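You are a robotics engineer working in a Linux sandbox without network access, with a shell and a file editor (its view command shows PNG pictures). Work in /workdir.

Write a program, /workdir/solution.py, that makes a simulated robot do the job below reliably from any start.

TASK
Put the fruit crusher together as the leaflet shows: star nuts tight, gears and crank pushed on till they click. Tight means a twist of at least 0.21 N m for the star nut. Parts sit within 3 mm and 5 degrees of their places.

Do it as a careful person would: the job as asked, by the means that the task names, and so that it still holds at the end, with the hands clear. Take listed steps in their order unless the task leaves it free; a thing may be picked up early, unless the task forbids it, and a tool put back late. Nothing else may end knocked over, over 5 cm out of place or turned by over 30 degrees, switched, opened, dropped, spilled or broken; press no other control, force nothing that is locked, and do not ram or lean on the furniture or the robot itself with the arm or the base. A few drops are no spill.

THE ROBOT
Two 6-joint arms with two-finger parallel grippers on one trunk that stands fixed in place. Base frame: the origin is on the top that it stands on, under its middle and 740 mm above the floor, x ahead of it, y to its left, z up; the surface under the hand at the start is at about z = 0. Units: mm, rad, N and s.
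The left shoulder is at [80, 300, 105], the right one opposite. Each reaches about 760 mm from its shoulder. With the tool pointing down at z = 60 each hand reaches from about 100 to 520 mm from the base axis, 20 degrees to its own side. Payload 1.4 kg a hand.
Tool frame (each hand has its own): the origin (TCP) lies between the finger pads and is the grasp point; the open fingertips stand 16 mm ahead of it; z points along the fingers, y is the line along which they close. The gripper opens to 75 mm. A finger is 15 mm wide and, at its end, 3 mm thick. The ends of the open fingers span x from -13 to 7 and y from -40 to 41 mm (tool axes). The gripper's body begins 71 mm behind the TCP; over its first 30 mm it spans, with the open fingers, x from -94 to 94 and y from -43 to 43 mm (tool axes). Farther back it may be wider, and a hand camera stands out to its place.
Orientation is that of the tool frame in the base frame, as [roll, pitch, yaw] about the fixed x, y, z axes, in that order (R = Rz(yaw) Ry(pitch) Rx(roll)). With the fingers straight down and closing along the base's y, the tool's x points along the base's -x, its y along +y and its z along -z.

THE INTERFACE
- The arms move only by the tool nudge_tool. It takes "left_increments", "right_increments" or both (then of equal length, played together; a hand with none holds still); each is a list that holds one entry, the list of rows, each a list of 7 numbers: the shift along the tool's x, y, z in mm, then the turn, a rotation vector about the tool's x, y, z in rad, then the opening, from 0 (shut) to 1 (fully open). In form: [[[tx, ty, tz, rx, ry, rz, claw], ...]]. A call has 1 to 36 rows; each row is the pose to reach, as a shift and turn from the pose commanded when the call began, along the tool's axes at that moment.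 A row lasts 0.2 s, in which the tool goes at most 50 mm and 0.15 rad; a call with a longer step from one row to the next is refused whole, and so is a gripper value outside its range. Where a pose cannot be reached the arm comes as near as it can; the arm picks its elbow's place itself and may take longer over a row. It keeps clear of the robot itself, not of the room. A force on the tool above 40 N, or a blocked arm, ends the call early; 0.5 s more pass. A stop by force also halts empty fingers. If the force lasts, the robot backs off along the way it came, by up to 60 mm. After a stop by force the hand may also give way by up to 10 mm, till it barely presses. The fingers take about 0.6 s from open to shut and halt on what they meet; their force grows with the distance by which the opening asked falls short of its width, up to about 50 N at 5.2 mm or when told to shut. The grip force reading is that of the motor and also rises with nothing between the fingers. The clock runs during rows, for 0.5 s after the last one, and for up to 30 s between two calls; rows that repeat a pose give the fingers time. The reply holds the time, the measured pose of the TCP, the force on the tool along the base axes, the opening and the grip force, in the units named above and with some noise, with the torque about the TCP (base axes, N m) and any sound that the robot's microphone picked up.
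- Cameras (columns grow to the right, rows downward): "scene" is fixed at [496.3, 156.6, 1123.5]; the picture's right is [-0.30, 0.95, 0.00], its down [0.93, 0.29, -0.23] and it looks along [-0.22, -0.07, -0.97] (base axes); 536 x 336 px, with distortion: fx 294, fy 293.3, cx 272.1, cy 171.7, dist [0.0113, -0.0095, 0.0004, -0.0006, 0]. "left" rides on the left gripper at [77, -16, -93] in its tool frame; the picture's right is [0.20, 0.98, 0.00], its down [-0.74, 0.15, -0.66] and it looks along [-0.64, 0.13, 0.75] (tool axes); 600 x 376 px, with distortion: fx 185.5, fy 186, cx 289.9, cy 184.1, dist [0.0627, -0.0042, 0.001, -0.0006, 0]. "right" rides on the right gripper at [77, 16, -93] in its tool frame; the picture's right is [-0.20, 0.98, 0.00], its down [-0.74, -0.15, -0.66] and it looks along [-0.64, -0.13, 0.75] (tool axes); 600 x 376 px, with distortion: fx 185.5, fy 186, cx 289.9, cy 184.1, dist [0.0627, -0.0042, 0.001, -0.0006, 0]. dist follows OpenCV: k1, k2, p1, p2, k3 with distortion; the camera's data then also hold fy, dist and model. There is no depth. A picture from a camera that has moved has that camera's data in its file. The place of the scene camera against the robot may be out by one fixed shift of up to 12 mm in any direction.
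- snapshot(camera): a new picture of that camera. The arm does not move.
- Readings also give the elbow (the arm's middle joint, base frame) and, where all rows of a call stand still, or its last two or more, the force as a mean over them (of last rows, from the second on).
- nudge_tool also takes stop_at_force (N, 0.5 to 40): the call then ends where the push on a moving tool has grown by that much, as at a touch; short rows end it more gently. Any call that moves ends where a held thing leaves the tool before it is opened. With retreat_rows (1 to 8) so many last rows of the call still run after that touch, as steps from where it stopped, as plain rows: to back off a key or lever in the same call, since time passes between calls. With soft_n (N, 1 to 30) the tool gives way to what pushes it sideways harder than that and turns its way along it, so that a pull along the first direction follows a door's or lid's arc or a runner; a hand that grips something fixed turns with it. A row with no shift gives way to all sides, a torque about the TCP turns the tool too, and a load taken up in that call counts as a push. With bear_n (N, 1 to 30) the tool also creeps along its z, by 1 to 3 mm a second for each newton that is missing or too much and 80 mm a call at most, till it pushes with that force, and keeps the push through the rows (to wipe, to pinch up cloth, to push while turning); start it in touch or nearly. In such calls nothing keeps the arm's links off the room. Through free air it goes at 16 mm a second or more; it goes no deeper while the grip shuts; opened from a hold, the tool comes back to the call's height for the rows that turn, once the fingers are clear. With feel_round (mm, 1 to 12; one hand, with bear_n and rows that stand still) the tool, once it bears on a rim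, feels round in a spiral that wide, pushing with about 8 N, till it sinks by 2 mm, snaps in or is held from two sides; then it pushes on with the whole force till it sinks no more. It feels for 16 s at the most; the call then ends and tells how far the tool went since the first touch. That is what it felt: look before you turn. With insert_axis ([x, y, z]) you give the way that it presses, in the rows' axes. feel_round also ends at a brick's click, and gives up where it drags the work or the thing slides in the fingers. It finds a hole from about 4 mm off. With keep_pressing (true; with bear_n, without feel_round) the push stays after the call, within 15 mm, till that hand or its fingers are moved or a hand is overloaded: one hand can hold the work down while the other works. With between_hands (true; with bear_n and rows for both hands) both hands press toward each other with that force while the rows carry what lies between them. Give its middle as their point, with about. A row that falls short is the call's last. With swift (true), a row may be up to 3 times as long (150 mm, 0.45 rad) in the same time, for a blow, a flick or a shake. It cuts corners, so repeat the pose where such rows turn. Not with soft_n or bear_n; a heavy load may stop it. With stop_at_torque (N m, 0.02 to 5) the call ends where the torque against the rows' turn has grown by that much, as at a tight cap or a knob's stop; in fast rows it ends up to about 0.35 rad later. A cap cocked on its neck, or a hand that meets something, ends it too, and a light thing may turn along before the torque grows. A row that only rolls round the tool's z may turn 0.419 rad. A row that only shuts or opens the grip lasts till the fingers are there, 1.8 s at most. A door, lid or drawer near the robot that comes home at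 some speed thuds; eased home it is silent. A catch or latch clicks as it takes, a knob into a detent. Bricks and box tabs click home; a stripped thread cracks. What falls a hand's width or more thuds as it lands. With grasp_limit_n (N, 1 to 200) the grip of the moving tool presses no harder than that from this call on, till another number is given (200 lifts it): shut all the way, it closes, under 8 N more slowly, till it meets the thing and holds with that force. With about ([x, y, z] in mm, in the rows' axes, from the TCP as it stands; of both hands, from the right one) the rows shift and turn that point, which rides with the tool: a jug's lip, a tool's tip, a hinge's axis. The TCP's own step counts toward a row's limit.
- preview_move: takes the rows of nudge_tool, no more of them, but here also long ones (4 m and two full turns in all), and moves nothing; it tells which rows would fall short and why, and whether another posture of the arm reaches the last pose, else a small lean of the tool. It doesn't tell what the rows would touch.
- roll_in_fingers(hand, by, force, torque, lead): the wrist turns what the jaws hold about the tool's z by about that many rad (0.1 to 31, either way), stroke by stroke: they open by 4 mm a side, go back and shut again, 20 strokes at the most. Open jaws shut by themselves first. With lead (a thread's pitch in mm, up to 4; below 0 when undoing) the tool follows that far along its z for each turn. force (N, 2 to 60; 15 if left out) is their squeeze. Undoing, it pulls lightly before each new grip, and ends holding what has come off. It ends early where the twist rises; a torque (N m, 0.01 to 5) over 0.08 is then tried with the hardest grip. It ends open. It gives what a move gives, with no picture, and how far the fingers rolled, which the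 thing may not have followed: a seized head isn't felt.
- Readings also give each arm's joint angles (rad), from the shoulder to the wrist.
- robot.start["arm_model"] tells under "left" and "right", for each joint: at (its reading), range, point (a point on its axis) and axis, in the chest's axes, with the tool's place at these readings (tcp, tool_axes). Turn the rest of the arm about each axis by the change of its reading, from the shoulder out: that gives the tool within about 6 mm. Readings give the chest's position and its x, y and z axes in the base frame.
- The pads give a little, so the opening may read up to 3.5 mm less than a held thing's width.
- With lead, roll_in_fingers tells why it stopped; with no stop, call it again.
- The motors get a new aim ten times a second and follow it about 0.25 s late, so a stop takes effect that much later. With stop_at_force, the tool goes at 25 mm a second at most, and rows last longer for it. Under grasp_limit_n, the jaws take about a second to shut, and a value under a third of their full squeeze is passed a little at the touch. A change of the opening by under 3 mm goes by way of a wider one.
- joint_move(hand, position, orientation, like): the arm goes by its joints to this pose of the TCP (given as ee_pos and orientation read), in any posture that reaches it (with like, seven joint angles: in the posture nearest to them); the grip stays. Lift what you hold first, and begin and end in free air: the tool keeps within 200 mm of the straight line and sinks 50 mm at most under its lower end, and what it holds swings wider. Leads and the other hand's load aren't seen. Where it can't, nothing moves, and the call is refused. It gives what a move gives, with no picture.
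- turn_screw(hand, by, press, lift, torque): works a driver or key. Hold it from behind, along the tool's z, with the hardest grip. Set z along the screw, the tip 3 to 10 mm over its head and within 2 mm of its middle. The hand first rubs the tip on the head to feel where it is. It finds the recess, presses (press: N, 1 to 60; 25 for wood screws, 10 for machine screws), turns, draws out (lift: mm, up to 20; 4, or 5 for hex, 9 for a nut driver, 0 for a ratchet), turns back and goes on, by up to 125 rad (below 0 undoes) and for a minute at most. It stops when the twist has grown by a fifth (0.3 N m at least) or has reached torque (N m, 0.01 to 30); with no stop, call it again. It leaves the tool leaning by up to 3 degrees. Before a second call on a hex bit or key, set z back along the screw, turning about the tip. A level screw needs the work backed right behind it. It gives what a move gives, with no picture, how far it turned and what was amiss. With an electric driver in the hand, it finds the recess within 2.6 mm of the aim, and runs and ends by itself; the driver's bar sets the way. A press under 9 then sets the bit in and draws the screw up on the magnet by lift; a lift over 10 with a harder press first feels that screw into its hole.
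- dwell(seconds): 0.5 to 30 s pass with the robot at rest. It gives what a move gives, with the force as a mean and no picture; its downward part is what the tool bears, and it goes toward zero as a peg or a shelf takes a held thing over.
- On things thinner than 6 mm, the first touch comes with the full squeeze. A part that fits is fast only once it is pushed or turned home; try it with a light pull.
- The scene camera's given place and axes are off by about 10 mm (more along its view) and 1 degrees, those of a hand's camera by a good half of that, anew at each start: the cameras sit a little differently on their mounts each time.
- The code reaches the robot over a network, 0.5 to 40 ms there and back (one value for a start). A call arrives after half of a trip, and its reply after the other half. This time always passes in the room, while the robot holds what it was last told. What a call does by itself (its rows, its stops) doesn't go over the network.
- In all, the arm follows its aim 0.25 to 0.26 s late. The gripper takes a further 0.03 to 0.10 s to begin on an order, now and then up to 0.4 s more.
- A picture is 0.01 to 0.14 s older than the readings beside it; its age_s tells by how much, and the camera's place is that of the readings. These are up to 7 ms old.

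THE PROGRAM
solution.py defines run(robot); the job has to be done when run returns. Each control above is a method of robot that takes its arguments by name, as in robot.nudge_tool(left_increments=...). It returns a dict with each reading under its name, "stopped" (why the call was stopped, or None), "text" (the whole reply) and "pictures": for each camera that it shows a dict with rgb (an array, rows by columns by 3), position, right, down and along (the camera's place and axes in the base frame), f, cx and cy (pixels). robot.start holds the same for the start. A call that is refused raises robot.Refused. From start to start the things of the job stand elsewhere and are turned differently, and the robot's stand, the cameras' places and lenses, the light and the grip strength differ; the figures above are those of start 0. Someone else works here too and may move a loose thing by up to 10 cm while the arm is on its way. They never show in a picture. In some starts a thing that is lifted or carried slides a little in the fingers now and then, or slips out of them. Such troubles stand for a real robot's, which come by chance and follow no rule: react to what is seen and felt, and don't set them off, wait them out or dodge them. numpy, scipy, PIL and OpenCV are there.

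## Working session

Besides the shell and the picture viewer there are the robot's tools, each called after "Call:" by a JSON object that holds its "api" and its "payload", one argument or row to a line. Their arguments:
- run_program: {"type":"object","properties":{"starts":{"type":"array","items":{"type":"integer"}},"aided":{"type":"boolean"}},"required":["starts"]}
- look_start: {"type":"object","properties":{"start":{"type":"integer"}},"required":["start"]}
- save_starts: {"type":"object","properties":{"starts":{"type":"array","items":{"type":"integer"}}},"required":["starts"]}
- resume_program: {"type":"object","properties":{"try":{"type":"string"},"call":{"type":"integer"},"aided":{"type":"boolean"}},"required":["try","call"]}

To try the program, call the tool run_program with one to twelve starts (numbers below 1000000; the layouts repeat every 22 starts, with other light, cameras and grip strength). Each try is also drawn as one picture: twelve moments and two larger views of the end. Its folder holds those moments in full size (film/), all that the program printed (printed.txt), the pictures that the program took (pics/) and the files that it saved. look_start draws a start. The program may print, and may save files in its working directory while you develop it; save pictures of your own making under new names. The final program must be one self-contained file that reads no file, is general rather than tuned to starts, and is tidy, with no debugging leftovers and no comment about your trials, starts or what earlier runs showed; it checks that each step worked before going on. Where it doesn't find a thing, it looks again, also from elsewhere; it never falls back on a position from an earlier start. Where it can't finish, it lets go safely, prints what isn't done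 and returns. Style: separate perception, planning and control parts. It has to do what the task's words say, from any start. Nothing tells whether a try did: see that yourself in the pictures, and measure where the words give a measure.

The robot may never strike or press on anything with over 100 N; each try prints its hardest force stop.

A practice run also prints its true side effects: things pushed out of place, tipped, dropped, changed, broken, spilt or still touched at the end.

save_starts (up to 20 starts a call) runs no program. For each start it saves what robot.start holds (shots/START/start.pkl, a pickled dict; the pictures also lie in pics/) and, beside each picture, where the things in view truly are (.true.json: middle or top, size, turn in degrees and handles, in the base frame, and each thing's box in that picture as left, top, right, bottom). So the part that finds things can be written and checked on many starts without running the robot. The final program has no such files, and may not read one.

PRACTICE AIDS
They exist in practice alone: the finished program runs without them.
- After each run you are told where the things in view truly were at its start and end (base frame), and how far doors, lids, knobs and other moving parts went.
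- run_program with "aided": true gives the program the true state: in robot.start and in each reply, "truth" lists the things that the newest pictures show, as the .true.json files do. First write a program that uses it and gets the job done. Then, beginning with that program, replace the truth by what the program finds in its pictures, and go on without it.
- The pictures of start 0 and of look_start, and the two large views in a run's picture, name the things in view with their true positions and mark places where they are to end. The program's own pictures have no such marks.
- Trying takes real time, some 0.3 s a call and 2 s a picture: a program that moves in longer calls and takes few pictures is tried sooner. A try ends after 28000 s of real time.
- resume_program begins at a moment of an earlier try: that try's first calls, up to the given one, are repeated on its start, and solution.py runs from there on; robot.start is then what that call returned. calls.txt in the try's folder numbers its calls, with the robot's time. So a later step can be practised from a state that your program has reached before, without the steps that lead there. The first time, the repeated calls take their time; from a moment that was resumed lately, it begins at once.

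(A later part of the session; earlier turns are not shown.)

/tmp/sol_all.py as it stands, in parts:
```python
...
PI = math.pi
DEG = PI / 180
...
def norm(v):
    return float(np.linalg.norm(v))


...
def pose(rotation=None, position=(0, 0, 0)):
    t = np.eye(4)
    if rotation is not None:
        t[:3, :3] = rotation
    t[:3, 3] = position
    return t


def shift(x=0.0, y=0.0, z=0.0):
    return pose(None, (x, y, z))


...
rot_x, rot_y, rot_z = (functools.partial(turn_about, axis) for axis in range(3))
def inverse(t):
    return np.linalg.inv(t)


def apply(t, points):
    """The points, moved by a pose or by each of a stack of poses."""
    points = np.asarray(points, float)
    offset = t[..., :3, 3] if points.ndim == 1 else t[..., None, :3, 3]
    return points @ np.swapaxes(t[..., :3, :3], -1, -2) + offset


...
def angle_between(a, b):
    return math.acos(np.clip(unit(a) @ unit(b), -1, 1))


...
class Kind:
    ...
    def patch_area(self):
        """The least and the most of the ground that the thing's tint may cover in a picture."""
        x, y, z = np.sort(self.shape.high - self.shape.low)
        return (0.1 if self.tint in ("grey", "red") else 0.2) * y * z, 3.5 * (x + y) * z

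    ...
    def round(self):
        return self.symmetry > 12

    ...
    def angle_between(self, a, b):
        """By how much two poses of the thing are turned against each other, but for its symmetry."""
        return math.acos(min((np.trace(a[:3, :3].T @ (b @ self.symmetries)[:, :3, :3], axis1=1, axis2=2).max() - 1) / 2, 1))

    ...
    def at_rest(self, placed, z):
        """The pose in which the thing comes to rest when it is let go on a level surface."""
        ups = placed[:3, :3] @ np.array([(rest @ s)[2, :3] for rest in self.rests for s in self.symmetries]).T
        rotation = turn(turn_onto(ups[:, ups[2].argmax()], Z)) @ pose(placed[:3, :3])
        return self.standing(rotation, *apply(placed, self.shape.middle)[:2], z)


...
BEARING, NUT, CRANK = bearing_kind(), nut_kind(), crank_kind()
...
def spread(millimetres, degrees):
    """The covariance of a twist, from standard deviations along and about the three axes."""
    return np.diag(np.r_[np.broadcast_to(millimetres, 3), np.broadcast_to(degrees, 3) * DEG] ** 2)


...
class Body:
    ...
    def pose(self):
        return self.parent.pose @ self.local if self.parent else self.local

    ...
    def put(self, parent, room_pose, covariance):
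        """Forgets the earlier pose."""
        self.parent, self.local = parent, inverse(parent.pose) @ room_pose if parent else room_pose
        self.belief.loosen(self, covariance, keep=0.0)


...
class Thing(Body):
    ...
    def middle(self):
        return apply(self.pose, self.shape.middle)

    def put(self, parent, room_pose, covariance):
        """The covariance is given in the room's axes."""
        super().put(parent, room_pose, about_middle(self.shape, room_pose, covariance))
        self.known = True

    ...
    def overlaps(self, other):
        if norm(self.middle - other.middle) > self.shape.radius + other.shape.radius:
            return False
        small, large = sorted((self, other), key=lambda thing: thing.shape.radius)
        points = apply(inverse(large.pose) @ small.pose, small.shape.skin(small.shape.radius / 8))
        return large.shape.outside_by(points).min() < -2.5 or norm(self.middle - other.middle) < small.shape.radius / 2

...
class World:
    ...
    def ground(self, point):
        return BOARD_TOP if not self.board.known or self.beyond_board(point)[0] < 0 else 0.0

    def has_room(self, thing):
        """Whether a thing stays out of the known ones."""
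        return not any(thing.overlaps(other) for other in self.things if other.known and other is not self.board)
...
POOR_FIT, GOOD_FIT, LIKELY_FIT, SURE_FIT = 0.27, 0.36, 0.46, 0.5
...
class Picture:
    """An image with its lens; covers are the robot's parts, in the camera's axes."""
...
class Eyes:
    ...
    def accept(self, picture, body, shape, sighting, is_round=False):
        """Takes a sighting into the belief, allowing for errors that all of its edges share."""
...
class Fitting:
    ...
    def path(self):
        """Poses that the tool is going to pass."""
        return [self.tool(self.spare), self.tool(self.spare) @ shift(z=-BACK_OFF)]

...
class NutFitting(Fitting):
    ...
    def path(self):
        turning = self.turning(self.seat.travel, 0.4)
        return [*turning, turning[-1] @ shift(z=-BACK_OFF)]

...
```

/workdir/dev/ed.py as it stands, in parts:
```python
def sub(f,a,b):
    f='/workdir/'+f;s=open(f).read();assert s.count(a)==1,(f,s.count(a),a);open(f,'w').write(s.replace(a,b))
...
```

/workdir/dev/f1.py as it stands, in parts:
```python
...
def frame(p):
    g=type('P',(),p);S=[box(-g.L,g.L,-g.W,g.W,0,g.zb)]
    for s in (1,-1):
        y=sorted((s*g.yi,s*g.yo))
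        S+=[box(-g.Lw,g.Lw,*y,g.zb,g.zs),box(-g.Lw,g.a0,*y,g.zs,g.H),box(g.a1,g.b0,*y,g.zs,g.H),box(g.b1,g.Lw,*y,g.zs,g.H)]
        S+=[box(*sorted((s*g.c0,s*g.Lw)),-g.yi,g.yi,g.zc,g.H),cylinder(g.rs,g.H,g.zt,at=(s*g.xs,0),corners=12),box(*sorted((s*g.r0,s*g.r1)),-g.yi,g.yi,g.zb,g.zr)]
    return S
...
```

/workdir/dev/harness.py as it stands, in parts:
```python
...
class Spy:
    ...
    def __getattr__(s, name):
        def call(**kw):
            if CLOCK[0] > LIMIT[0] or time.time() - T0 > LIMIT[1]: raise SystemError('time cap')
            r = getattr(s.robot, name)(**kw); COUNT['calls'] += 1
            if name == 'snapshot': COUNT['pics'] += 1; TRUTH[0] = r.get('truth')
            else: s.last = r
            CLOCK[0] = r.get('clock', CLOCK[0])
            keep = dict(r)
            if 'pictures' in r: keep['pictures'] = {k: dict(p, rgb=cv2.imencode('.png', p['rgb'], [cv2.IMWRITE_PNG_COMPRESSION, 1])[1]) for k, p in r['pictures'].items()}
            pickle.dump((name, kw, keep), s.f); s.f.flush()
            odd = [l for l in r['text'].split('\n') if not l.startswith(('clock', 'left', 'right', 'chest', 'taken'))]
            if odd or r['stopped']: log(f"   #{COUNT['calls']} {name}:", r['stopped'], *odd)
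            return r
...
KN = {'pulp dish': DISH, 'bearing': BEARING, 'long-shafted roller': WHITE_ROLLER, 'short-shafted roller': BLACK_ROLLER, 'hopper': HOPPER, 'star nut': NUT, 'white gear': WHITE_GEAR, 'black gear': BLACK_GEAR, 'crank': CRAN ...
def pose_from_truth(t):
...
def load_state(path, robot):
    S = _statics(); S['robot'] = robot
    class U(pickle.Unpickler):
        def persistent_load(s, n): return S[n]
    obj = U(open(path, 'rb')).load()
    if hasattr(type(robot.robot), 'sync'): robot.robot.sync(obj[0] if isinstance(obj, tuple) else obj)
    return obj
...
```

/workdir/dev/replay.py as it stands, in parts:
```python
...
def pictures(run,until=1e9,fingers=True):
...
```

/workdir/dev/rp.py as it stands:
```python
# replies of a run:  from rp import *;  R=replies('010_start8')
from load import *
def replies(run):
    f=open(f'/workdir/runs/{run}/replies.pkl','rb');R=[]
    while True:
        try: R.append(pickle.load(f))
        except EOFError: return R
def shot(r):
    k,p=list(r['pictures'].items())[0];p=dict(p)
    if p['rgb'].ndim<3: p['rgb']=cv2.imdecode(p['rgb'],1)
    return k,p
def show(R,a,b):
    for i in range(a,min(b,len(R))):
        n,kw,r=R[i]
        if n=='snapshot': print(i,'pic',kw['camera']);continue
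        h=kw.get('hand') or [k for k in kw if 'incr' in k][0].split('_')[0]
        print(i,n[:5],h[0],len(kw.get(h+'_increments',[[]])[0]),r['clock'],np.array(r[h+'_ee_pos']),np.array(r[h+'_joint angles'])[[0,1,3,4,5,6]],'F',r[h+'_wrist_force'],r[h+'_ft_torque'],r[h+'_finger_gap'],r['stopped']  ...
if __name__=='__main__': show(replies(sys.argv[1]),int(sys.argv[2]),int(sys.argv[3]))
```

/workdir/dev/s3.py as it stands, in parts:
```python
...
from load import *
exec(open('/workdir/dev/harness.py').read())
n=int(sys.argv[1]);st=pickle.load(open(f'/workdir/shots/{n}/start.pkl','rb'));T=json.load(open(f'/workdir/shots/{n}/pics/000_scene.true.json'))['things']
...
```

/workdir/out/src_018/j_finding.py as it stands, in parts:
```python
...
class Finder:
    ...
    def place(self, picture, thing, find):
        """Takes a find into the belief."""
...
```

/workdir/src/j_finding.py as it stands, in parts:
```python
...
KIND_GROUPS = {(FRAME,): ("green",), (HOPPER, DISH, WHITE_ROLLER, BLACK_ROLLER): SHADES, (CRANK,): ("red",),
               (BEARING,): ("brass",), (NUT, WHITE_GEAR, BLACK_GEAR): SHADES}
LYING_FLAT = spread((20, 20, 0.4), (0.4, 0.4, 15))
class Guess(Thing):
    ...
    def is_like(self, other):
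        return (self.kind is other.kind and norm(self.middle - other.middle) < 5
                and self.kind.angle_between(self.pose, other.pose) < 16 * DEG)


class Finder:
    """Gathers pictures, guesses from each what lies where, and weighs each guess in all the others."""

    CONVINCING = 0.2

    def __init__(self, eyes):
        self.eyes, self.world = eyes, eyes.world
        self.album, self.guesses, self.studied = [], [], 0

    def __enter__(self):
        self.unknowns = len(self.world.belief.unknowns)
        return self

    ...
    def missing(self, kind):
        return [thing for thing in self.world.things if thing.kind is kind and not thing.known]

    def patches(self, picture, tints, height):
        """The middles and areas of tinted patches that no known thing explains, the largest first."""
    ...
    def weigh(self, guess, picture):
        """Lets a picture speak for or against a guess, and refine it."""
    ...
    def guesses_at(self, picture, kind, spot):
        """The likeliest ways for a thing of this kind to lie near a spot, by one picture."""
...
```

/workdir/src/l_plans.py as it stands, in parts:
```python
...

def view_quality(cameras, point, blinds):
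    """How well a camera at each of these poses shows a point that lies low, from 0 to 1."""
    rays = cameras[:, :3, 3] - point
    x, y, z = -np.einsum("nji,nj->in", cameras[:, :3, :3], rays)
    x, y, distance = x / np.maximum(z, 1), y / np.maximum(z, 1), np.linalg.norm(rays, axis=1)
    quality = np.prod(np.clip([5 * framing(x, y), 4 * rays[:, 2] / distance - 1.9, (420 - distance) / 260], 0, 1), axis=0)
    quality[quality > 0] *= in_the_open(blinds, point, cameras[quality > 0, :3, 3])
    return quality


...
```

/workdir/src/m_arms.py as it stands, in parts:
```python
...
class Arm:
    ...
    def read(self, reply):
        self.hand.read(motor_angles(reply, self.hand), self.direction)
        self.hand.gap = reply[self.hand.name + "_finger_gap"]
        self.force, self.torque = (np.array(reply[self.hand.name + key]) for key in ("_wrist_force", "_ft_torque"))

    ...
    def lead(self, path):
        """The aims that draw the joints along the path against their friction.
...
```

Call:
{"api": "run_program", "payload": {
  "starts": [0,1,2,3,5,6,9,11,12,14,16,18],
  "aided": true
}}

```text
start 0: the program ran to its end; ended at 112 s after 50 calls; force stops 0; side effects: none; picture: runs/019_start0/film.png
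truly, at the start (base frame, mm): pulp dish middle [250.0, -140.0, 30.0], turned 90.0 degrees; bearing middle [347.0, -113.0, 29.0], turned -69.0 degrees; bearing middle [429.0, -25.0, 29.0], turned 135.0 degrees; bearing middle [450.0, -72.0, 29.0], turned -53.0 degrees; bearing middle [434.0, 63.0, 29.0], turned 134.0 degrees; long-shafted roller middle [214.0, 209.0, 32.0], turned 0.0 degrees; short-shafted roller middle [299.0, 199.0, 32.0], turned 0.0 degrees; hopper middle [249.0, -334.0, 46.0], turned -36.0 degrees; white gear middle [502.0, 171.0, 19.0], turned -136.0 degrees; black gear middle [336.0, 445.0, 22.0], turned -80.0 degrees; crank middle [459.0, 420.0, 38.0], turned -35.0 degrees; star nut middle [211.0, 461.0, 12.0], turned 122.0 degrees; star nut middle [437.0, 123.0, 24.0], turned 35.0 degrees; crusher board middle [330.0, 20.0, 13.0], turned 90.0 degrees; crusher frame middle [290.0, 10.0, 70.0], turned 90.0 degrees; pink straining cloth middle [399.0, 729.0, 13.0], its own corners [[316.0, 848.0, 1.0], [301.0, 629.0, 2.0], [470.0, 603.0, 2.0], [475.0, 837.0, 1.0]], 37% lying open
truly, at the end (base frame, mm): pulp dish middle [250.0, -140.0, 30.0], turned 90.0 degrees; bearing middle [347.0, -113.0, 29.0], turned -69.0 degrees; bearing middle [429.0, -25.0, 29.0], turned 135.0 degrees; bearing middle [450.0, -72.0, 29.0], turned -53.0 degrees; bearing middle [434.0, 63.0, 29.0], turned 134.0 degrees; long-shafted roller middle [214.0, 209.0, 32.0], turned 0.0 degrees; short-shafted roller middle [299.0, 199.0, 32.0], turned 0.0 degrees; hopper middle [249.0, -334.0, 46.0], turned -36.0 degrees; white gear middle [502.0, 171.0, 19.0], turned -136.0 degrees; black gear middle [336.0, 445.0, 22.0], turned -80.0 degrees; crank middle [459.0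, 420.0, 38.0], turned -35.0 degrees; star nut middle [211.0, 461.0, 12.0], turned 122.0 degrees; star nut middle [437.0, 123.0, 24.0], turned 35.0 degrees; crusher frame middle [290.0, 10.0, 70.0], turned 90.0 degrees; crusher board middle [330.0, 20.0, 13.0], turned 90.0 degrees; pink straining cloth middle [399.0, 729.0, 13.0], its own corners [[316.0, 848.0, 1.0], [301.0, 629.0, 2.0], [470.0, 603.0, 2.0], [475.0, 837.0, 1.0]], 37% lying open
clock 112 cpu 14 {'calls': 50, 'pics': 22}

start 1: the program ran to its end; ended at 112 s after 51 calls; force stops 0; side effects: none; picture: runs/019_start1/film.png
truly, at the start (base frame, mm): pulp dish middle [197.0, -200.0, 30.0], turned -99.0 degrees; bearing middle [455.0, -139.0, 29.0], turned 126.0 degrees; bearing middle [433.0, 27.0, 29.0], turned 26.0 degrees; bearing middle [454.0, -329.0, 29.0], turned -45.0 degrees; bearing middle [522.0, 86.0, 17.0], turned -1.0 degrees; long-shafted roller middle [214.0, 159.0, 32.0], turned 0.0 degrees; short-shafted roller middle [299.0, 150.0, 32.0], turned 0.0 degrees; hopper middle [283.0, -410.0, 46.0], turned -110.0 degrees; white gear middle [158.0, 203.0, 19.0], turned 96.0 degrees; black gear middle [503.0, 144.0, 19.0], turned -157.0 degrees; crank middle [367.0, 318.0, 38.0], turned -56.0 degrees; star nut middle [211.0, 369.0, 24.0], turned 5.0 degrees; star nut middle [271.0, 302.0, 24.0], turned -122.0 degrees; crusher frame middle [290.0, -40.0, 70.0], turned 90.0 degrees; crusher board middle [330.0, -30.0, 13.0], turned 90.0 degrees; pink straining cloth middle [399.0, 679.0, 13.0], its own corners [[316.0, 798.0, 1.0], [301.0, 579.0, 2.0], [470.0, 553.0, 2.0], [475.0, 787.0, 1.0]], 37% lying open
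truly, at the end (base frame, mm): pulp dish middle [197.0, -200.0, 30.0], turned -99.0 degrees; bearing middle [455.0, -139.0, 29.0], turned 126.0 degrees; bearing middle [433.0, 27.0, 29.0], turned 26.0 degrees; bearing middle [454.0, -329.0, 29.0], turned -45.0 degrees; bearing middle [522.0, 86.0, 17.0], turned -1.0 degrees; long-shafted roller middle [214.0, 159.0, 32.0], turned 0.0 degrees; short-shafted roller middle [299.0, 150.0, 32.0], turned 0.0 degrees; hopper middle [283.0, -410.0, 46.0], turned -110.0 degrees; white gear middle [158.0, 203.0, 19.0], turned 96.0 degrees; black gear middle [503.0, 144.0, 19.0], turned -157.0 degrees; crank middle [367.0, 318.0, 38.0], turned -56.0 degrees; star nut middle [211.0, 369.0, 24.0], turned 5.0 degrees; star nut middle [271.0, 302.0, 24.0], turned -122.0 degrees; crusher board middle [330.0, -30.0, 13.0], turned 90.0 degrees; crusher frame middle [290.0, -40.0, 70.0], turned 90.0 degrees
clock 112 cpu 14 {'calls': 51, 'pics': 22}

start 2: the program ran to its end; ended at 110 s after 50 calls; force stops 0; side effects: none; picture: runs/019_start2/film.png
truly, at the start (base frame, mm): pulp dish middle [250.0, -40.0, 30.0], turned 90.0 degrees; bearing middle [525.0, 55.0, 9.0], turned -83.0 degrees; bearing middle [468.0, -293.0, 29.0], turned 92.0 degrees; bearing middle [469.0, -133.0, 29.0], turned 162.0 degrees; bearing middle [149.0, 2.0, 17.0], turned 162.0 degrees; long-shafted roller middle [214.0, 309.0, 32.0], turned 0.0 degrees; short-shafted roller middle [299.0, 300.0, 32.0], turned 0.0 degrees; hopper middle [264.0, -275.0, 46.0], turned -121.0 degrees; white gear middle [375.0, -48.0, 22.0], turned 53.0 degrees; black gear middle [501.0, 210.0, 20.0], turned -117.0 degrees; crank middle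 [467.0, 448.0, 43.0], turned 152.0 degrees; star nut middle [357.0, 468.0, 24.0], turned 48.0 degrees; star nut middle [132.0, 511.0, 12.0], turned 166.0 degrees; crusher board middle [330.0, 120.0, 13.0], turned 90.0 degrees; crusher frame middle [290.0, 110.0, 70.0], turned 90.0 degrees
truly, at the end (base frame, mm): pulp dish middle [250.0, -40.0, 30.0], turned 90.0 degrees; bearing middle [525.0, 55.0, 9.0], turned -83.0 degrees; bearing middle [468.0, -293.0, 29.0], turned 92.0 degrees; bearing middle [469.0, -133.0, 29.0], turned 162.0 degrees; bearing middle [149.0, 2.0, 17.0], turned 162.0 degrees; long-shafted roller middle [214.0, 309.0, 32.0], turned 0.0 degrees; short-shafted roller middle [299.0, 300.0, 32.0], turned 0.0 degrees; hopper middle [264.0, -275.0, 46.0], turned -121.0 degrees; white gear middle [375.0, -48.0, 22.0], turned 53.0 degrees; black gear middle [501.0, 210.0, 20.0], turned -117.0 degrees; crank middle [467.0, 448.0, 43.0], turned 152.0 degrees; star nut middle [357.0, 468.0, 24.0], turned 48.0 degrees; crusher frame middle [290.0, 110.0, 70.0], turned 90.0 degrees; crusher board middle [330.0, 120.0, 13.0], turned 90.0 degrees
clock 110 cpu 14 {'calls': 50, 'pics': 22}

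start 3: the program ran to its end; ended at 106 s after 50 calls; force stops 0; side effects: none; picture: runs/019_start3/film.png
truly, at the start (base frame, mm): pulp dish middle [250.0, -90.0, 30.0], turned 90.0 degrees; bearing middle [478.0, -103.0, 29.0], turned -9.0 degrees; bearing middle [481.0, -314.0, 29.0], turned -135.0 degrees; bearing middle [147.0, -28.0, 9.0], turned -105.0 degrees; bearing middle [471.0, 183.0, 29.0], turned 90.0 degrees; long-shafted roller middle [214.0, 259.0, 32.0], turned 0.0 degrees; short-shafted roller middle [299.0, 250.0, 32.0], turned 0.0 degrees; hopper middle [304.0, -298.0, 46.0], turned 174.0 degrees; white gear middle [460.0, 84.0, 22.0], turned -61.0 degrees; black gear middle [399.0, 320.0, 22.0], turned 33.0 degrees; crank middle [407.0, 172.0, 38.0], turned -18.0 degrees; star nut middle [371.0, 451.0, 24.0], turned -32.0 degrees; star nut middle [216.0, 576.0, 12.0], turned 108.0 degrees; crusher board middle [330.0, 70.0, 13.0], turned 90.0 degrees; crusher frame middle [290.0, 60.0, 70.0], turned 90.0 degrees
truly, at the end (base frame, mm): pulp dish middle [250.0, -90.0, 30.0], turned 90.0 degrees; bearing middle [478.0, -103.0, 29.0], turned -9.0 degrees; bearing middle [481.0, -314.0, 29.0], turned -135.0 degrees; bearing middle [147.0, -28.0, 9.0], turned -105.0 degrees; bearing middle [471.0, 183.0, 29.0], turned 90.0 degrees; long-shafted roller middle [214.0, 259.0, 32.0], turned 0.0 degrees; short-shafted roller middle [299.0, 250.0, 32.0], turned 0.0 degrees; hopper middle [247.0, -260.0, 46.0], turned 175.0 degrees; white gear middle [460.0, 84.0, 22.0], turned -61.0 degrees; black gear middle [399.0, 320.0, 22.0], turned 33.0 degrees; crank middle [407.0, 172.0, 38.0], turned -18.0 degrees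; star nut middle [371.0, 451.0, 24.0], turned -32.0 degrees; star nut middle [216.0, 576.0, 12.0], turned 108.0 degrees; crusher frame middle [290.0, 60.0, 70.0], turned 90.0 degrees; crusher board middle [330.0, 70.0, 13.0], turned 90.0 degrees
clock 106 cpu 13 {'calls': 50, 'pics': 22}

start 5: the program ran to its end; ended at 117 s after 52 calls; force stops 0; side effects: none; picture: runs/019_start5/film.png
truly, at the start (base frame, mm): pulp dish middle [250.0, -140.0, 30.0], turned 90.0 degrees; bearing middle [458.0, -20.0, 29.0], turned -25.0 degrees; bearing middle [491.0, -373.0, 29.0], turned -24.0 degrees; bearing middle [483.0, -163.0, 29.0], turned -105.0 degrees; bearing middle [410.0, -163.0, 29.0], turned -175.0 degrees; long-shafted roller middle [214.0, 209.0, 32.0], turned 0.0 degrees; short-shafted roller middle [299.0, 199.0, 32.0], turned 0.0 degrees; hopper middle [301.0, -384.0, 46.0], turned -11.0 degrees; white gear middle [502.0, 149.0, 20.0], turned -66.0 degrees; black gear middle [515.0, 317.0, 16.0], turned 102.0 degrees; crank middle [364.0, 204.0, 38.0], turned 73.0 degrees; star nut middle [474.0, 259.0, 24.0], turned 80.0 degrees; star nut middle [228.0, 422.0, 24.0], turned 73.0 degrees; crusher board middle [330.0, 20.0, 13.0], turned 90.0 degrees; crusher frame middle [290.0, 10.0, 70.0], turned 90.0 degrees; pink straining cloth middle [399.0, 729.0, 13.0], its own corners [[316.0, 848.0, 1.0], [301.0, 629.0, 2.0], [470.0, 603.0, 2.0], [475.0, 837.0, 1.0]], 37% lying open
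truly, at the end (base frame, mm): pulp dish middle [250.0, -140.0, 30.0], turned 90.0 degrees; bearing middle [458.0, -20.0, 29.0], turned -25.0 degrees; bearing middle [491.0, -373.0, 29.0], turned -24.0 degrees; bearing middle [483.0, -163.0, 29.0], turned -105.0 degrees; bearing middle [410.0, -163.0, 29.0], turned -175.0 degrees; long-shafted roller middle [214.0, 209.0, 32.0], turned 0.0 degrees; short-shafted roller middle [299.0, 199.0, 32.0], turned 0.0 degrees; hopper middle [301.0, -384.0, 46.0], turned -11.0 degrees; white gear middle [502.0, 149.0, 20.0], turned -66.0 degrees; black gear middle [515.0, 317.0, 16.0], turned 102.0 degrees; crank middle [364.0, 204.0, 38.0], turned 73.0 degrees; star nut middle [474.0, 259.0, 24.0], turned 80.0 degrees; star nut middle [228.0, 422.0, 24.0], turned 73.0 degrees; crusher frame middle [290.0, 10.0, 70.0], turned 90.0 degrees; crusher board middle [330.0, 20.0, 13.0], turned 90.0 degrees; pink straining cloth middle [399.0, 729.0, 13.0], its own corners [[316.0, 848.0, 1.0], [301.0, 629.0, 2.0], [470.0, 603.0, 2.0], [475.0, 837.0, 1.0]], 37% lying open
clock 117 cpu 14 {'calls': 52, 'pics': 22}

start 6: the program ran to its end; ended at 109 s after 50 calls; force stops 0; side effects: none; picture: runs/019_start6/film.png
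truly, at the start (base frame, mm): pulp dish middle [250.0, -40.0, 30.0], turned 90.0 degrees; bearing middle [460.0, -165.0, 29.0], turned -142.0 degrees; bearing middle [349.0, 4.0, 29.0], turned 62.0 degrees; bearing middle [524.0, -46.0, 9.0], turned 134.0 degrees; bearing middle [468.0, -243.0, 29.0], turned 32.0 degrees; long-shafted roller middle [214.0, 309.0, 32.0], turned 0.0 degrees; short-shafted roller middle [299.0, 300.0, 32.0], turned 0.0 degrees; hopper middle [309.0, -216.0, 46.0], turned 2.0 degrees; white gear middle [376.0, 310.0, 22.0], turned 115.0 degrees; crank middle [446.0, 304.0, 38.0], turned -83.0 degrees; star nut middle [466.0, 522.0, 24.0], turned -78.0 degrees; star nut middle [353.0, 572.0, 15.0], turned 21.0 degrees; crusher board middle [330.0, 120.0, 13.0], turned 90.0 degrees; crusher frame middle [290.0, 110.0, 70.0], turned 90.0 degrees
truly, at the end (base frame, mm): pulp dish middle [250.0, -40.0, 30.0], turned 90.0 degrees; bearing middle [460.0, -165.0, 29.0], turned -142.0 degrees; bearing middle [349.0, 4.0, 29.0], turned 62.0 degrees; bearing middle [524.0, -46.0, 9.0], turned 134.0 degrees; bearing middle [468.0, -243.0, 29.0], turned 32.0 degrees; long-shafted roller middle [214.0, 309.0, 32.0], turned 0.0 degrees; short-shafted roller middle [299.0, 300.0, 32.0], turned 0.0 degrees; hopper middle [309.0, -216.0, 46.0], turned 2.0 degrees; white gear middle [376.0, 310.0, 22.0], turned 115.0 degrees; black gear middle [143.0, 432.0, 16.0], turned -36.0 degrees; crank middle [446.0, 304.0, 38.0], turned -83.0 degrees; star nut middle [466.0, 522.0, 24.0], turned -78.0 degrees; star nut middle [353.0, 572.0, 15.0], turned 21.0 degrees; crusher board middle [330.0, 120.0, 13.0], turned 90.0 degrees; crusher frame middle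 [290.0, 110.0, 70.0], turned 90.0 degrees
clock 109 cpu 15 {'calls': 50, 'pics': 22}

start 9: the program ran to its end; ended at 116 s after 51 calls; force stops 0; side effects: none; picture: runs/019_start9/film.png
truly, at the start (base frame, mm): pulp dish middle [250.0, -90.0, 30.0], turned 90.0 degrees; bearing middle [374.0, -104.0, 29.0], turned 164.0 degrees; bearing middle [461.0, 123.0, 29.0], turned 17.0 degrees; bearing middle [513.0, 100.0, 17.0], turned -23.0 degrees; bearing middle [461.0, -36.0, 29.0], turned -10.0 degrees; long-shafted roller middle [214.0, 259.0, 32.0], turned 0.0 degrees; short-shafted roller middle [299.0, 250.0, 32.0], turned 0.0 degrees; hopper middle [409.0, -343.0, 46.0], turned 53.0 degrees; white gear middle [488.0, 332.0, 22.0], turned -49.0 degrees; black gear middle [515.0, 215.0, 16.0], turned 91.0 degrees; crank middle [383.0, 204.0, 38.0], turned 140.0 degrees; star nut middle [300.0, 365.0, 24.0], turned 106.0 degrees; star nut middle [223.0, 463.0, 24.0], turned -178.0 degrees; crusher board middle [330.0, 70.0, 13.0], turned 90.0 degrees; crusher frame middle [290.0, 60.0, 70.0], turned 90.0 degrees
truly, at the end (base frame, mm): pulp dish middle [250.0, -90.0, 30.0], turned 90.0 degrees; bearing middle [374.0, -104.0, 29.0], turned 164.0 degrees; bearing middle [461.0, 123.0, 29.0], turned 17.0 degrees; bearing middle [513.0, 100.0, 17.0], turned -23.0 degrees; bearing middle [461.0, -36.0, 29.0], turned -10.0 degrees; long-shafted roller middle [214.0, 259.0, 32.0], turned 0.0 degrees; short-shafted roller middle [299.0, 250.0, 32.0], turned 0.0 degrees; hopper middle [409.0, -343.0, 46.0], turned 53.0 degrees; white gear middle [488.0, 332.0, 22.0], turned -49.0 degrees; black gear middle [515.0, 215.0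, 16.0], turned 91.0 degrees; crank middle [383.0, 204.0, 38.0], turned 140.0 degrees; star nut middle [300.0, 365.0, 24.0], turned 106.0 degrees; star nut middle [223.0, 463.0, 24.0], turned -178.0 degrees; crusher frame middle [290.0, 60.0, 70.0], turned 90.0 degrees; crusher board middle [330.0, 70.0, 13.0], turned 90.0 degrees
clock 116 cpu 13 {'calls': 51, 'pics': 22}

start 11: the program ran to its end; ended at 109 s after 50 calls; force stops 0; side effects: none; picture: runs/019_start11/film.png
truly, at the start (base frame, mm): pulp dish middle [250.0, -40.0, 30.0], turned 90.0 degrees; bearing middle [413.0, -198.0, 29.0], turned 90.0 degrees; bearing middle [528.0, 32.0, 13.0], turned 86.0 degrees; bearing middle [346.0, -25.0, 29.0], turned -139.0 degrees; bearing middle [463.0, -251.0, 29.0], turned 32.0 degrees; long-shafted roller middle [214.0, 309.0, 32.0], turned 0.0 degrees; short-shafted roller middle [299.0, 300.0, 32.0], turned 0.0 degrees; hopper middle [294.0, -256.0, 46.0], turned -179.0 degrees; white gear middle [501.0, 232.0, 20.0], turned 155.0 degrees; black gear middle [138.0, 462.0, 10.0], turned 69.0 degrees; crank middle [419.0, 392.0, 38.0], turned -178.0 degrees; star nut middle [512.0, 355.0, 12.0], turned 157.0 degrees; star nut middle [200.0, 549.0, 24.0], turned -157.0 degrees; crusher board middle [330.0, 120.0, 13.0], turned 90.0 degrees; crusher frame middle [290.0, 110.0, 70.0], turned 90.0 degrees
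truly, at the end (base frame, mm): pulp dish middle [250.0, -40.0, 30.0], turned 90.0 degrees; bearing middle [413.0, -198.0, 29.0], turned 90.0 degrees; bearing middle [528.0, 32.0, 13.0], turned 86.0 degrees; bearing middle [346.0, -25.0, 29.0], turned -139.0 degrees; bearing middle [463.0, -251.0, 29.0], turned 32.0 degrees; long-shafted roller middle [214.0, 309.0, 32.0], turned 0.0 degrees; short-shafted roller middle [299.0, 300.0, 32.0], turned 0.0 degrees; hopper middle [294.0, -256.0, 46.0], turned -179.0 degrees; white gear middle [501.0, 232.0, 20.0], turned 155.0 degrees; crank middle [419.0, 392.0, 38.0], turned -178.0 degrees; star nut middle [512.0, 355.0, 12.0], turned 157.0 degrees; star nut middle [200.0, 549.0, 24.0], turned -157.0 degrees; crusher frame middle [290.0, 110.0, 70.0], turned 90.0 degrees; crusher board middle [330.0, 120.0, 13.0], turned 90.0 degrees; fruit crusher leaflet middle [-192.0, 114.0, 233.0], turned 91.0 degrees
clock 109 cpu 14 {'calls': 50, 'pics': 22}

start 12: the program ran to its end; ended at 107 s after 50 calls; force stops 0; side effects: none; picture: runs/019_start12/film.png
truly, at the start (base frame, mm): pulp dish middle [250.0, -140.0, 30.0], turned 90.0 degrees; bearing middle [485.0, -236.0, 29.0], turned -3.0 degrees; bearing middle [494.0, -93.0, 29.0], turned -154.0 degrees; bearing middle [484.0, -308.0, 29.0], turned 105.0 degrees; bearing middle [135.0, 35.0, 17.0], turned 61.0 degrees; long-shafted roller middle [214.0, 209.0, 32.0], turned 0.0 degrees; short-shafted roller middle [299.0, 200.0, 32.0], turned 0.0 degrees; hopper middle [258.0, -324.0, 46.0], turned 103.0 degrees; white gear middle [461.0, 14.0, 22.0], turned -137.0 degrees; black gear middle [472.0, 281.0, 22.0], turned 71.0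 degrees; crank middle [450.0, 139.0, 38.0], turned -53.0 degrees; star nut middle [229.0, 430.0, 24.0], turned -179.0 degrees; star nut middle [132.0, 170.0, 12.0], turned -108.0 degrees; crusher board middle [330.0, 20.0, 13.0], turned 90.0 degrees; crusher frame middle [290.0, 10.0, 70.0], turned 90.0 degrees; pink straining cloth middle [399.0, 729.0, 13.0], its own corners [[316.0, 848.0, 1.0], [301.0, 629.0, 2.0], [470.0, 603.0, 2.0], [475.0, 837.0, 1.0]], 37% lying open
truly, at the end (base frame, mm): pulp dish middle [250.0, -140.0, 30.0], turned 90.0 degrees; bearing middle [485.0, -236.0, 29.0], turned -3.0 degrees; bearing middle [494.0, -93.0, 29.0], turned -154.0 degrees; bearing middle [484.0, -308.0, 29.0], turned 105.0 degrees; bearing middle [135.0, 35.0, 17.0], turned 61.0 degrees; long-shafted roller middle [214.0, 209.0, 32.0], turned 0.0 degrees; short-shafted roller middle [299.0, 200.0, 32.0], turned 0.0 degrees; hopper middle [258.0, -324.0, 46.0], turned 103.0 degrees; white gear middle [461.0, 14.0, 22.0], turned -137.0 degrees; black gear middle [472.0, 281.0, 22.0], turned 71.0 degrees; crank middle [450.0, 139.0, 38.0], turned -53.0 degrees; star nut middle [229.0, 430.0, 24.0], turned -179.0 degrees; star nut middle [132.0, 170.0, 12.0], turned -108.0 degrees; crusher board middle [330.0, 20.0, 13.0], turned 90.0 degrees; crusher frame middle [290.0, 10.0, 70.0], turned 90.0 degrees
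clock 107 cpu 14 {'calls': 50, 'pics': 22}

start 14: the program ran to its end; ended at 102 s after 48 calls; force stops 0; side effects: none; picture: runs/019_start14/film.png
truly, at the start (base frame, mm): pulp dish middle [250.0, -40.0, 30.0], turned 90.0 degrees; bearing middle [511.0, -18.0, 17.0], turned 92.0 degrees; bearing middle [382.0, -27.0, 29.0], turned 52.0 degrees; bearing middle [142.0, 7.0, 9.0], turned -130.0 degrees; bearing middle [488.0, -277.0, 29.0], turned -54.0 degrees; long-shafted roller middle [214.0, 309.0, 32.0], turned 0.0 degrees; short-shafted roller middle [299.0, 300.0, 32.0], turned 0.0 degrees; hopper middle [348.0, -281.0, 46.0], turned -172.0 degrees; white gear middle [369.0, 435.0, 22.0], turned 1.0 degrees; black gear middle [484.0, 157.0, 22.0], turned -24.0 degrees; crank middle [121.0, 478.0, 11.0], turned -112.0 degrees; star nut middle [360.0, 315.0, 24.0], turned -129.0 degrees; star nut middle [438.0, 392.0, 24.0], turned -104.0 degrees; crusher board middle [330.0, 120.0, 13.0], turned 90.0 degrees; crusher frame middle [290.0, 110.0, 70.0], turned 90.0 degrees
truly, at the end (base frame, mm): pulp dish middle [250.0, -40.0, 30.0], turned 90.0 degrees; bearing middle [511.0, -18.0, 17.0], turned 92.0 degrees; bearing middle [382.0, -27.0, 29.0], turned 52.0 degrees; bearing middle [142.0, 7.0, 9.0], turned -130.0 degrees; bearing middle [488.0, -277.0, 29.0], turned -54.0 degrees; long-shafted roller middle [214.0, 309.0, 32.0], turned 0.0 degrees; short-shafted roller middle [299.0, 300.0, 32.0], turned 0.0 degrees; hopper middle [348.0, -281.0, 46.0], turned -172.0 degrees; white gear middle [369.0, 435.0, 22.0], turned 1.0 degrees; black gear middle [484.0, 157.0, 22.0], turned -24.0 degrees; crank middle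 [121.0, 478.0, 11.0], turned -112.0 degrees; star nut middle [360.0, 315.0, 24.0], turned -129.0 degrees; star nut middle [438.0, 392.0, 24.0], turned -104.0 degrees; pink straining cloth middle [399.0, 829.0, 13.0], its own corners [[316.0, 948.0, 1.0], [301.0, 729.0, 2.0], [470.0, 703.0, 2.0], [475.0, 937.0, 1.0]], 37% lying open
clock 102 cpu 15 {'calls': 48, 'pics': 22}

start 16: the program ran to its end; ended at 112 s after 51 calls; force stops 0; side effects: none; picture: runs/019_start16/film.png
truly, at the start (base frame, mm): pulp dish middle [290.0, -220.0, 30.0], turned 150.0 degrees; bearing middle [519.0, -207.0, 17.0], turned -61.0 degrees; bearing middle [442.0, -107.0, 29.0], turned 45.0 degrees; bearing middle [519.0, -77.0, 9.0], turned -61.0 degrees; bearing middle [479.0, -375.0, 29.0], turned -120.0 degrees; long-shafted roller middle [214.0, 159.0, 32.0], turned 0.0 degrees; short-shafted roller middle [299.0, 150.0, 32.0], turned 0.0 degrees; hopper middle [328.0, -435.0, 46.0], turned -82.0 degrees; white gear middle [359.0, 359.0, 22.0], turned 159.0 degrees; black gear middle [509.0, 233.0, 17.0], turned 37.0 degrees; crank middle [290.0, 321.0, 38.0], turned 73.0 degrees; star nut middle [477.0, 59.0, 24.0], turned 44.0 degrees; star nut middle [375.0, 208.0, 24.0], turned 135.0 degrees; crusher frame middle [290.0, -40.0, 70.0], turned 90.0 degrees; crusher board middle [330.0, -30.0, 13.0], turned 90.0 degrees; pink straining cloth middle [399.0, 679.0, 13.0], its own corners [[316.0, 798.0, 1.0], [301.0, 579.0, 2.0], [470.0, 553.0, 2.0], [475.0, 787.0, 1.0]], 37% lying open
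truly, at the end (base frame, mm): pulp dish middle [290.0, -220.0, 30.0], turned 150.0 degrees; bearing middle [519.0, -207.0, 17.0], turned -61.0 degrees; bearing middle [442.0, -107.0, 29.0], turned 45.0 degrees; bearing middle [519.0, -77.0, 9.0], turned -61.0 degrees; bearing middle [479.0, -375.0, 29.0], turned -120.0 degrees; long-shafted roller middle [214.0, 159.0, 32.0], turned 0.0 degrees; short-shafted roller middle [299.0, 150.0, 32.0], turned 0.0 degrees; hopper middle [328.0, -435.0, 46.0], turned -82.0 degrees; white gear middle [359.0, 359.0, 22.0], turned 159.0 degrees; black gear middle [509.0, 233.0, 17.0], turned 37.0 degrees; crank middle [290.0, 321.0, 38.0], turned 73.0 degrees; star nut middle [477.0, 59.0, 24.0], turned 44.0 degrees; star nut middle [375.0, 208.0, 24.0], turned 135.0 degrees; crusher board middle [330.0, -30.0, 13.0], turned 90.0 degrees; crusher frame middle [290.0, -40.0, 70.0], turned 90.0 degrees; pink straining cloth middle [399.0, 679.0, 13.0], its own corners [[316.0, 798.0, 1.0], [301.0, 579.0, 2.0], [470.0, 553.0, 2.0], [475.0, 787.0, 1.0]], 37% lying open
clock 112 cpu 14 {'calls': 51, 'pics': 22}

start 18: the program ran to its end; ended at 96 s after 47 calls; force stops 0; side effects: none; picture: runs/019_start18/film.png
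truly, at the start (base frame, mm): pulp dish middle [250.0, -40.0, 30.0], turned 90.0 degrees; bearing middle [520.0, -111.0, 17.0], turned 96.0 degrees; bearing middle [513.0, -57.0, 17.0], turned -102.0 degrees; bearing middle [479.0, -138.0, 29.0], turned 36.0 degrees; bearing middle [418.0, -151.0, 29.0], turned -137.0 degrees; long-shafted roller middle [214.0, 309.0, 32.0], turned 0.0 degrees; short-shafted roller middle [299.0, 300.0, 32.0], turned 0.0 degrees; hopper middle [262.0, -238.0, 46.0], turned -45.0 degrees; white gear middle [445.0, 196.0, 22.0], turned -168.0 degrees; black gear middle [462.0, 51.0, 22.0], turned -23.0 degrees; crank middle [479.0, 357.0, 38.0], turned 110.0 degrees; star nut middle [507.0, 514.0, 14.0], turned 24.0 degrees; star nut middle [98.0, 441.0, 12.0], turned 49.0 degrees; crusher board middle [330.0, 120.0, 13.0], turned 90.0 degrees; crusher frame middle [290.0, 110.0, 70.0], turned 90.0 degrees
truly, at the end (base frame, mm): pulp dish middle [250.0, -40.0, 30.0], turned 90.0 degrees; bearing middle [520.0, -111.0, 17.0], turned 96.0 degrees; bearing middle [513.0, -57.0, 17.0], turned -102.0 degrees; bearing middle [479.0, -138.0, 29.0], turned 36.0 degrees; bearing middle [418.0, -151.0, 29.0], turned -137.0 degrees; long-shafted roller middle [214.0, 309.0, 32.0], turned 0.0 degrees; short-shafted roller middle [299.0, 300.0, 32.0], turned 0.0 degrees; hopper middle [262.0, -238.0, 46.0], turned -45.0 degrees; white gear middle [445.0, 196.0, 22.0], turned -168.0 degrees; black gear middle [462.0, 51.0, 22.0], turned -23.0 degrees; crank middle [479.0, 357.0, 38.0], turned 110.0 degrees; star nut middle [507.0, 514.0, 14.0], turned 24.0 degrees; star nut middle [98.0, 441.0, 12.0], turned 49.0 degrees; pink straining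 cloth middle [399.0, 829.0, 13.0], its own corners [[316.0, 948.0, 1.0], [301.0, 729.0, 2.0], [470.0, 703.0, 2.0], [475.0, 937.0, 1.0]], 37% lying open; crusher board middle [330.0, 120.0, 13.0], turned 90.0 degrees; crusher frame middle [290.0, 110.0, 70.0], turned 90.0 degrees
clock 96 cpu 15 {'calls': 47, 'pics': 22}
```

```bash
cd /workdir/dev; export OMP_NUM_THREADS=1 OPENBLAS_NUM_THREADS=1; cat >> ../src/j_finding.py <<'E'

    def pursue(self, picture, kind, spot):
        """Adds what a picture suggests at a spot to the guesses, weighed in all pictures."""
        for guess in sorted(self.guesses_at(picture, kind, spot), key=lambda guess: -guess.support)[:3]:
            if guess.support > 0 and not any(guess.is_like(other) for other in self.guesses):
                for other in sorted(self.album, key=lambda other: -view_quality(other.pose[None], guess.middle)[0])[:7]:
                    if other is not picture:
                        self.weigh(guess, other)
                self.guesses.append(guess)

    def is_sure(self, guess):
        """Whether the pictures bear a guess out, and better than any other for the same place."""
        rivals = [other.support for other in self.guesses if other.overlaps(guess) and not other.is_like(guess)]
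        return (guess.support > self.CONVINCING and guess.is_seen_from_two_sides
                and guess.support > max(rivals, default=0) + self.LEAD * (len(guess.sightings) < 6))

    def adopt(self, guess):
        """Takes a guess for one of the missing things of its kind."""
        thing, level = self.missing(guess.kind)[0], guess.kind.at_rest(guess.pose, self.world.ground(guess.middle))
        thing.put(None, level, LYING_FLAT)
        if abs(thing.middle[2] - guess.middle[2]) > 3 or guess.kind.angle_between(level, guess.pose) > 7 * DEG:
            thing.put(None, guess.pose, spread(10, 10))
        for picture, sighting in guess.sightings.items():
            if sighting.score > LIKELY_FIT:
                self.eyes.accept(picture, thing, thing.shape, sighting, thing.kind.round)

    def study(self):
        """Goes through the new pictures, and takes into the world what has become sure."""
        new, self.studied = self.album[self.studied:], len(self.album)
        for guess, picture in itertools.product(self.guesses, new):
            self.weigh(guess, picture)
        for kinds, tints in KIND_GROUPS.items():
            kinds = [kind for kind in kinds if self.missing(kind)]
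            leads = [(view_quality(picture.pose[None], spot)[0], picture, spot, area)
                     for picture in new if kinds for spot, area in self.patches(picture, tints, 22.0)]
            for quality, picture, spot, area in sorted(leads, key=lambda lead: -lead[0]):
                explained = any(norm(guess.middle - spot) < guess.shape.radius and guess.support > 2 * self.CONVINCING
                                for guess in self.guesses)
                for kind in kinds:
                    if quality > 0.15 and not explained and kind.patch_area[0] < area < kind.patch_area[1]:
                        self.pursue(picture, kind, spot)
            for guess in sorted(self.guesses, key=lambda guess: -guess.support):
                if guess.support < 0 or not self.missing(guess.kind) or not self.world.has_room(guess):
                    self.guesses.remove(guess)
                elif self.is_sure(guess):
                    self.adopt(guess)
E
cat > /tmp/e.py <<'E'
import sys; sys.path.insert(0,'/workdir/dev')
from ed import *
sub('src/j_finding.py','    CONVINCING = 0.2\n','    CONVINCING, LEAD = 0.25, 0.06\n')
sub('src/l_plans.py','def view_quality(cameras, point, blinds):','def view_quality(cameras, point, blinds=()):')
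E
python /tmp/e.py
cat > al.py <<'E'
# loads a sweep:  J,F,truth = album('019_start3')
from rp import *
exec(open('/workdir/dev/harness.py').read())
class Rb:
    robot=None
def album(run):
    R=replies(run);shots=[r[2] for r in R[1:] if r[0]=='snapshot'];rb=Rb();rb.start=R[0][2]
    J,F=load_state(f'/workdir/runs/{run}/state_a.pkl',rb);truth=[]
    for p in F.album: p.image=Picture(shot(shots[p.number-1])[1],None).image
    for T in [p.truth for p in F.album[::-1]]+[rb.start['truth']]:
        for t in T:
            if t['name'] in KN and not any(u['name']==t['name'] and (t['name'] not in('bearing','star nut') or np.allclose(u['centre'],t['centre'],atol=5)) for u in truth): truth.append(t)
    Fc=[t['centre'] for t in rb.start['truth'] if t['name']=='crusher frame'][0];fr=J.world.frame.pose
    if fr[0,0]<0: fr=fr@rot_z(PI)
    M=fr@inverse(shift(Fc[0],Fc[1],12))
    for t in truth: t['pose']=M@pose_from_truth(t);t['mid']=apply(M,t['centre']);t['kind']=KN[t['name']]
    return J,F,truth
def verdict(g,truth):
    t=min(truth,key=lambda t:norm(t['mid']-g.middle)+30*(t['kind'] is not g.kind));d=g.middle-t['mid']
    if t['kind'] is not g.kind or norm(d)>9: return False,f"FALSE near {t['name']} {norm(d):.0f}",t
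    a=g.kind.angle_between(g.pose,t['pose'])/DEG;flat=t['tilt']<3 or g.kind is CRANK and t['tilt']<20 or g.kind.round
    da=a if flat else abs(math.acos(np.clip(g.pose[2,2],-1,1))/DEG-t['tilt'])
    return (da<20 or g.kind is NUT and t['tilt']<3 and g.pose[2,2]>.97),f"d {d.round(1)} a {da:.0f} tilt {t['tilt']:.0f}",t
def say(g): return ' '.join(f"{p.number}:{s.edges*100:.0f}/{s.tint*100:.0f}"+(f"s{s.share*10:.0f}" if s.share<.9 else '') for p,s in g.sightings.items())
E
cat > s5.py <<'E'
from al import *
verbose=len(sys.argv)>2
for n in sys.argv[1].split(','):
    J,F,truth=album(n if '_' in n else f'019_start{n}');ALL=[];AD=[]
    class L(list):
        def append(s,g): ALL.append(g);list.append(s,g)
    F.guesses=L();ad=F.adopt;F.adopt=lambda g:(AD.append(g),ad(g));t0=time.time();F.study();got=[]
    print('== start',n,f'{time.time()-t0:.0f}s',len(ALL),'guesses; least true support',min(g.support for g in AD).round(2))
    for th in J.parts:
        if th.known:
            ok,v,t=verdict(th,truth);got+=[id(t)]*ok
            if not ok or norm(th.middle-t['mid'])>3.5 or verbose: print('  ok ' if ok else '  BAD',th.kind.name,th.middle.round(),v)
    for t in truth:
        if id(t) not in got:
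            print('  MISSED',t['name'],t['centre'],t['tilt'])
            for g in sorted([g for g in ALL if norm(g.middle-t['mid'])<g.shape.radius+10],key=lambda g:-g.support)[:3]: print('     ',g.kind.name,f'{g.support:.2f}',g.is_seen_from_two_sides,verdict(g,truth)[1],say(g))
    for g in ALL:
        ok,v,t=verdict(g,truth)
        if verbose or not ok and g.support>.2 and (norm(g.middle-t['mid'])>t['kind'].shape.radius): print('   g',g.kind.name,g.middle.round(),f'{g.support:.2f}',v,say(g))
E
python s5.py 12 v 2>&1 | cut -c1-170 | head -70
```

```text
== start 12 139s 33 guesses; least true support 0.27
  ok  pulp dish [ 256. -146.   30.] d [ 2.   0.3 -0.6] a 1 tilt 0
  ok  bearing [ 488. -317.   29.] d [ 2.  -1.  -0.6] a 0 tilt 0
  ok  bearing [ 490. -245.   29.] d [ 2.1 -0.8 -0.4] a 1 tilt 0
  ok  bearing [ 501. -102.   29.] d [ 2.9 -0.2 -0.2] a 1 tilt 0
  ok  white roller [223. 204.  32.] d [ 3.   0.9 -0.4] a 0 tilt 90
  ok  black roller [309. 193.  31.] d [ 3.7  0.1 -0.6] a 0 tilt 90
  ok  hopper [ 261. -330.   46.] d [ 1.2  0.1 -0.2] a 1 tilt 0
  ok  star nut [240. 426.  23.] d [ 3.4  2.  -0.6] a 5 tilt 0
  ok  star nut [140. 166.  12.] d [ 2.3  1.3 -0.5] a 3 tilt 0
  ok  white gear [468.   6.  22.] d [2.7 0.2 0.1] a 5 tilt 0
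  ok  black gear [482. 274.  22.] d [3.4 1.2 0.4] a 4 tilt 0
  ok  crank [458. 132.  37.] d [ 2.8  0.9 -1.1] a 0 tilt 14
  MISSED bearing [135.0, 35.0, 17.0] 0
      bearing 0.21 False d [ 1.7  0.  -0.6] a 1 tilt 0 15:71/59
      bearing 0.08 False d [ 1.9  0.1 -0.5] a 176 tilt 0 15:60/40
   g pulp dish [ 254. -147.   29.] 0.78 d [ 0.1 -0.7 -1. ] a 1 tilt 0 17:85/77s5 6:68/86s6 12:67/37s7 16:82/63s8 7:58/78s4
   g pulp dish [ 273. -128.   30.] -0.00 FALSE near pulp dish 27 17:69/53s5 6:44/65s6 16:24/20s8 12:49/11s5 7:57/51s3
   g white roller [306. 201.  31.] -0.04 FALSE near short-shafted roller 8 13:73/1s7 15:60/4 11:74/-1s8 10:48/2s6 9:60/1s5
   g black roller [306. 193.  31.] 0.65 d [ 0.9 -0.6 -0.8] a 0 tilt 90 13:78/46s7 15:70/63 11:74/57s8 9:70/36s5 10:56/41s5
   g white roller [221. 203.  31.] 0.74 d [ 0.4 -0.  -0.7] a 0 tilt 90 13:72/63s8 15:71/46 10:71/78s6 11:71/88s7
   g black roller [221. 193.  31.] -0.01 FALSE near long-shafted roller 10 13:70/-4s8 15:71/-17 10:65/-2s6 11:66/-1s6
   g hopper [ 260. -332.   46.] 1.04 d [-0.  -1.1 -0.3] a 0 tilt 0 18:73/64s8 12:66/47s6 16:76/74 17:67/51s7 6:74/58 5:71/41
   g black roller [ 92. 332.  20.] -0.13 FALSE near star nut 171 21:48/43s6 13:39/61s5 10:9/4s9
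   g crank [457. 132.  37.] 0.65 d [ 1.2  1.1 -1.1] a 0 tilt 14 14:50/48 22:66/65 5:51/75 11:67/20s6 6:55/84 15:59/92s4
   g bearing [142.  29.  17.] 0.21 d [ 1.7  0.  -0.6] a 1 tilt 0 15:71/59
   g bearing [142.  30.  17.] 0.08 d [ 1.9  0.1 -0.5] a 176 tilt 0 15:60/40
   g bearing [ 490. -246.   28.] 1.47 d [ 2.1 -1.5 -0.7] a 1 tilt 0 17:77/92 12:66/59 20:58/65 18:78/71s5 5:63/65 6:75/70s7 7:71/75
   g bearing [ 490. -246.   28.] 0.84 d [ 2.1 -1.6 -0.8] a 179 tilt 0 17:62/71 12:57/45 20:49/68 18:58/50s5 5:58/61 6:65/57s7 7:67/65
   g bearing [ 497. -252.   20.] -0.26 FALSE near bearing 15 17:51/84 12:37/33 20:28/14 18:25/17s8 5:41/41 6:53/58s9 7:42/36
   g bearing [ 488. -318.   28.] 1.83 d [ 1.8 -1.7 -1. ] a 1 tilt 0 12:64/73 20:70/78 17:79/90 18:69/83 5:67/70 6:66/71 7:71/80
   g bearing [ 488. -318.   27.] 0.83 d [ 1.7 -1.8 -2.6] a 177 tilt 0 12:61/63 20:52/56 17:60/57 18:56/70 5:53/52 6:60/57 7:58/63
   g bearing [ 486. -318.   27.] 0.46 d [ 0.2 -2.  -2.3] a 10 tilt 0 12:60/64 20:47/58 17:43/52 18:47/65 5:49/51 6:51/62 7:51/63
   g bearing [176. -59.  23.] -0.24 FALSE near bearing 96 16:63/16 7:25/1s5 15:36/-2s8 12:20/-0s4
   g bearing [ 501. -102.   29.] 0.91 d [ 3.  -1.  -0.6] a 1 tilt 0 9:79/85 19:82/18 7:71/76 10:66/71s6
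   g bearing [ 501. -102.   29.] 0.89 d [ 2.9 -1.  -0.3] a 1 tilt 0 9:79/82 19:82/18 7:72/76 10:65/68s6
   g bearing [ 501. -102.   29.] 0.46 d [ 2.9 -1.  -0.7] a 179 tilt 0 9:66/60 19:64/13 7:63/66 10:56/60s6
   g white gear [469.   6.  22.] 0.82 d [2.8 0.1 0.1] a 5 tilt 0 22:68/61 19:73/46 6:82/36 10:84/30
   g black gear [469.   6.  22.] 0.39 FALSE near white gear 3 22:69/0 19:73/4 6:82/11 10:84/14
   g white gear [482. 273.  23.] 0.30 FALSE near black gear 3 14:62/35 22:74/-5 13:87/11s6 9:77/-6
   g white gear [480. 273.  14.] -0.24 FALSE near black gear 8 14:54/35 22:44/-2 13:56/6s7 9:55/-3
   g black gear [480. 274.  12.] -0.08 FALSE near black gear 10 14:53/31 22:44/58 13:46/20s7 9:40/44
   g star nut [240. 426.  23.] 0.98 d [ 3.2  2.5 -1.3] a 7 tilt 0 21:91/74 9:73/66 10:84/69
   g star nut [140. 165.  12.] 0.27 d [ 2.3  1.  -0.5] a 3 tilt 0 15:69/54 10:55/52
   g white gear [482. 274.  23.] 0.29 FALSE near black gear 3 22:74/-5 14:61/33 13:87/11s7 9:78/-6
   g black gear [482. 274.  23.] 0.78 d [3.  0.7 1. ] a 4 tilt 0 22:75/69 14:61/32 13:89/66s6 9:78/46
   g black gear [481. 273.  12.] 0.08 FALSE near black gear 10 22:48/62 14:53/28 9:52/40
   g star nut [ 198. -123.   16.] -0.13 FALSE near pulp dish 62 15:53/39s6 16:36/4s6 12:31/-2s4
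   g star nut [ 196. -122.   17.] -0.17 FALSE near pulp dish 64 15:53/38s4 16:35/2s8 12:27/0s4
```

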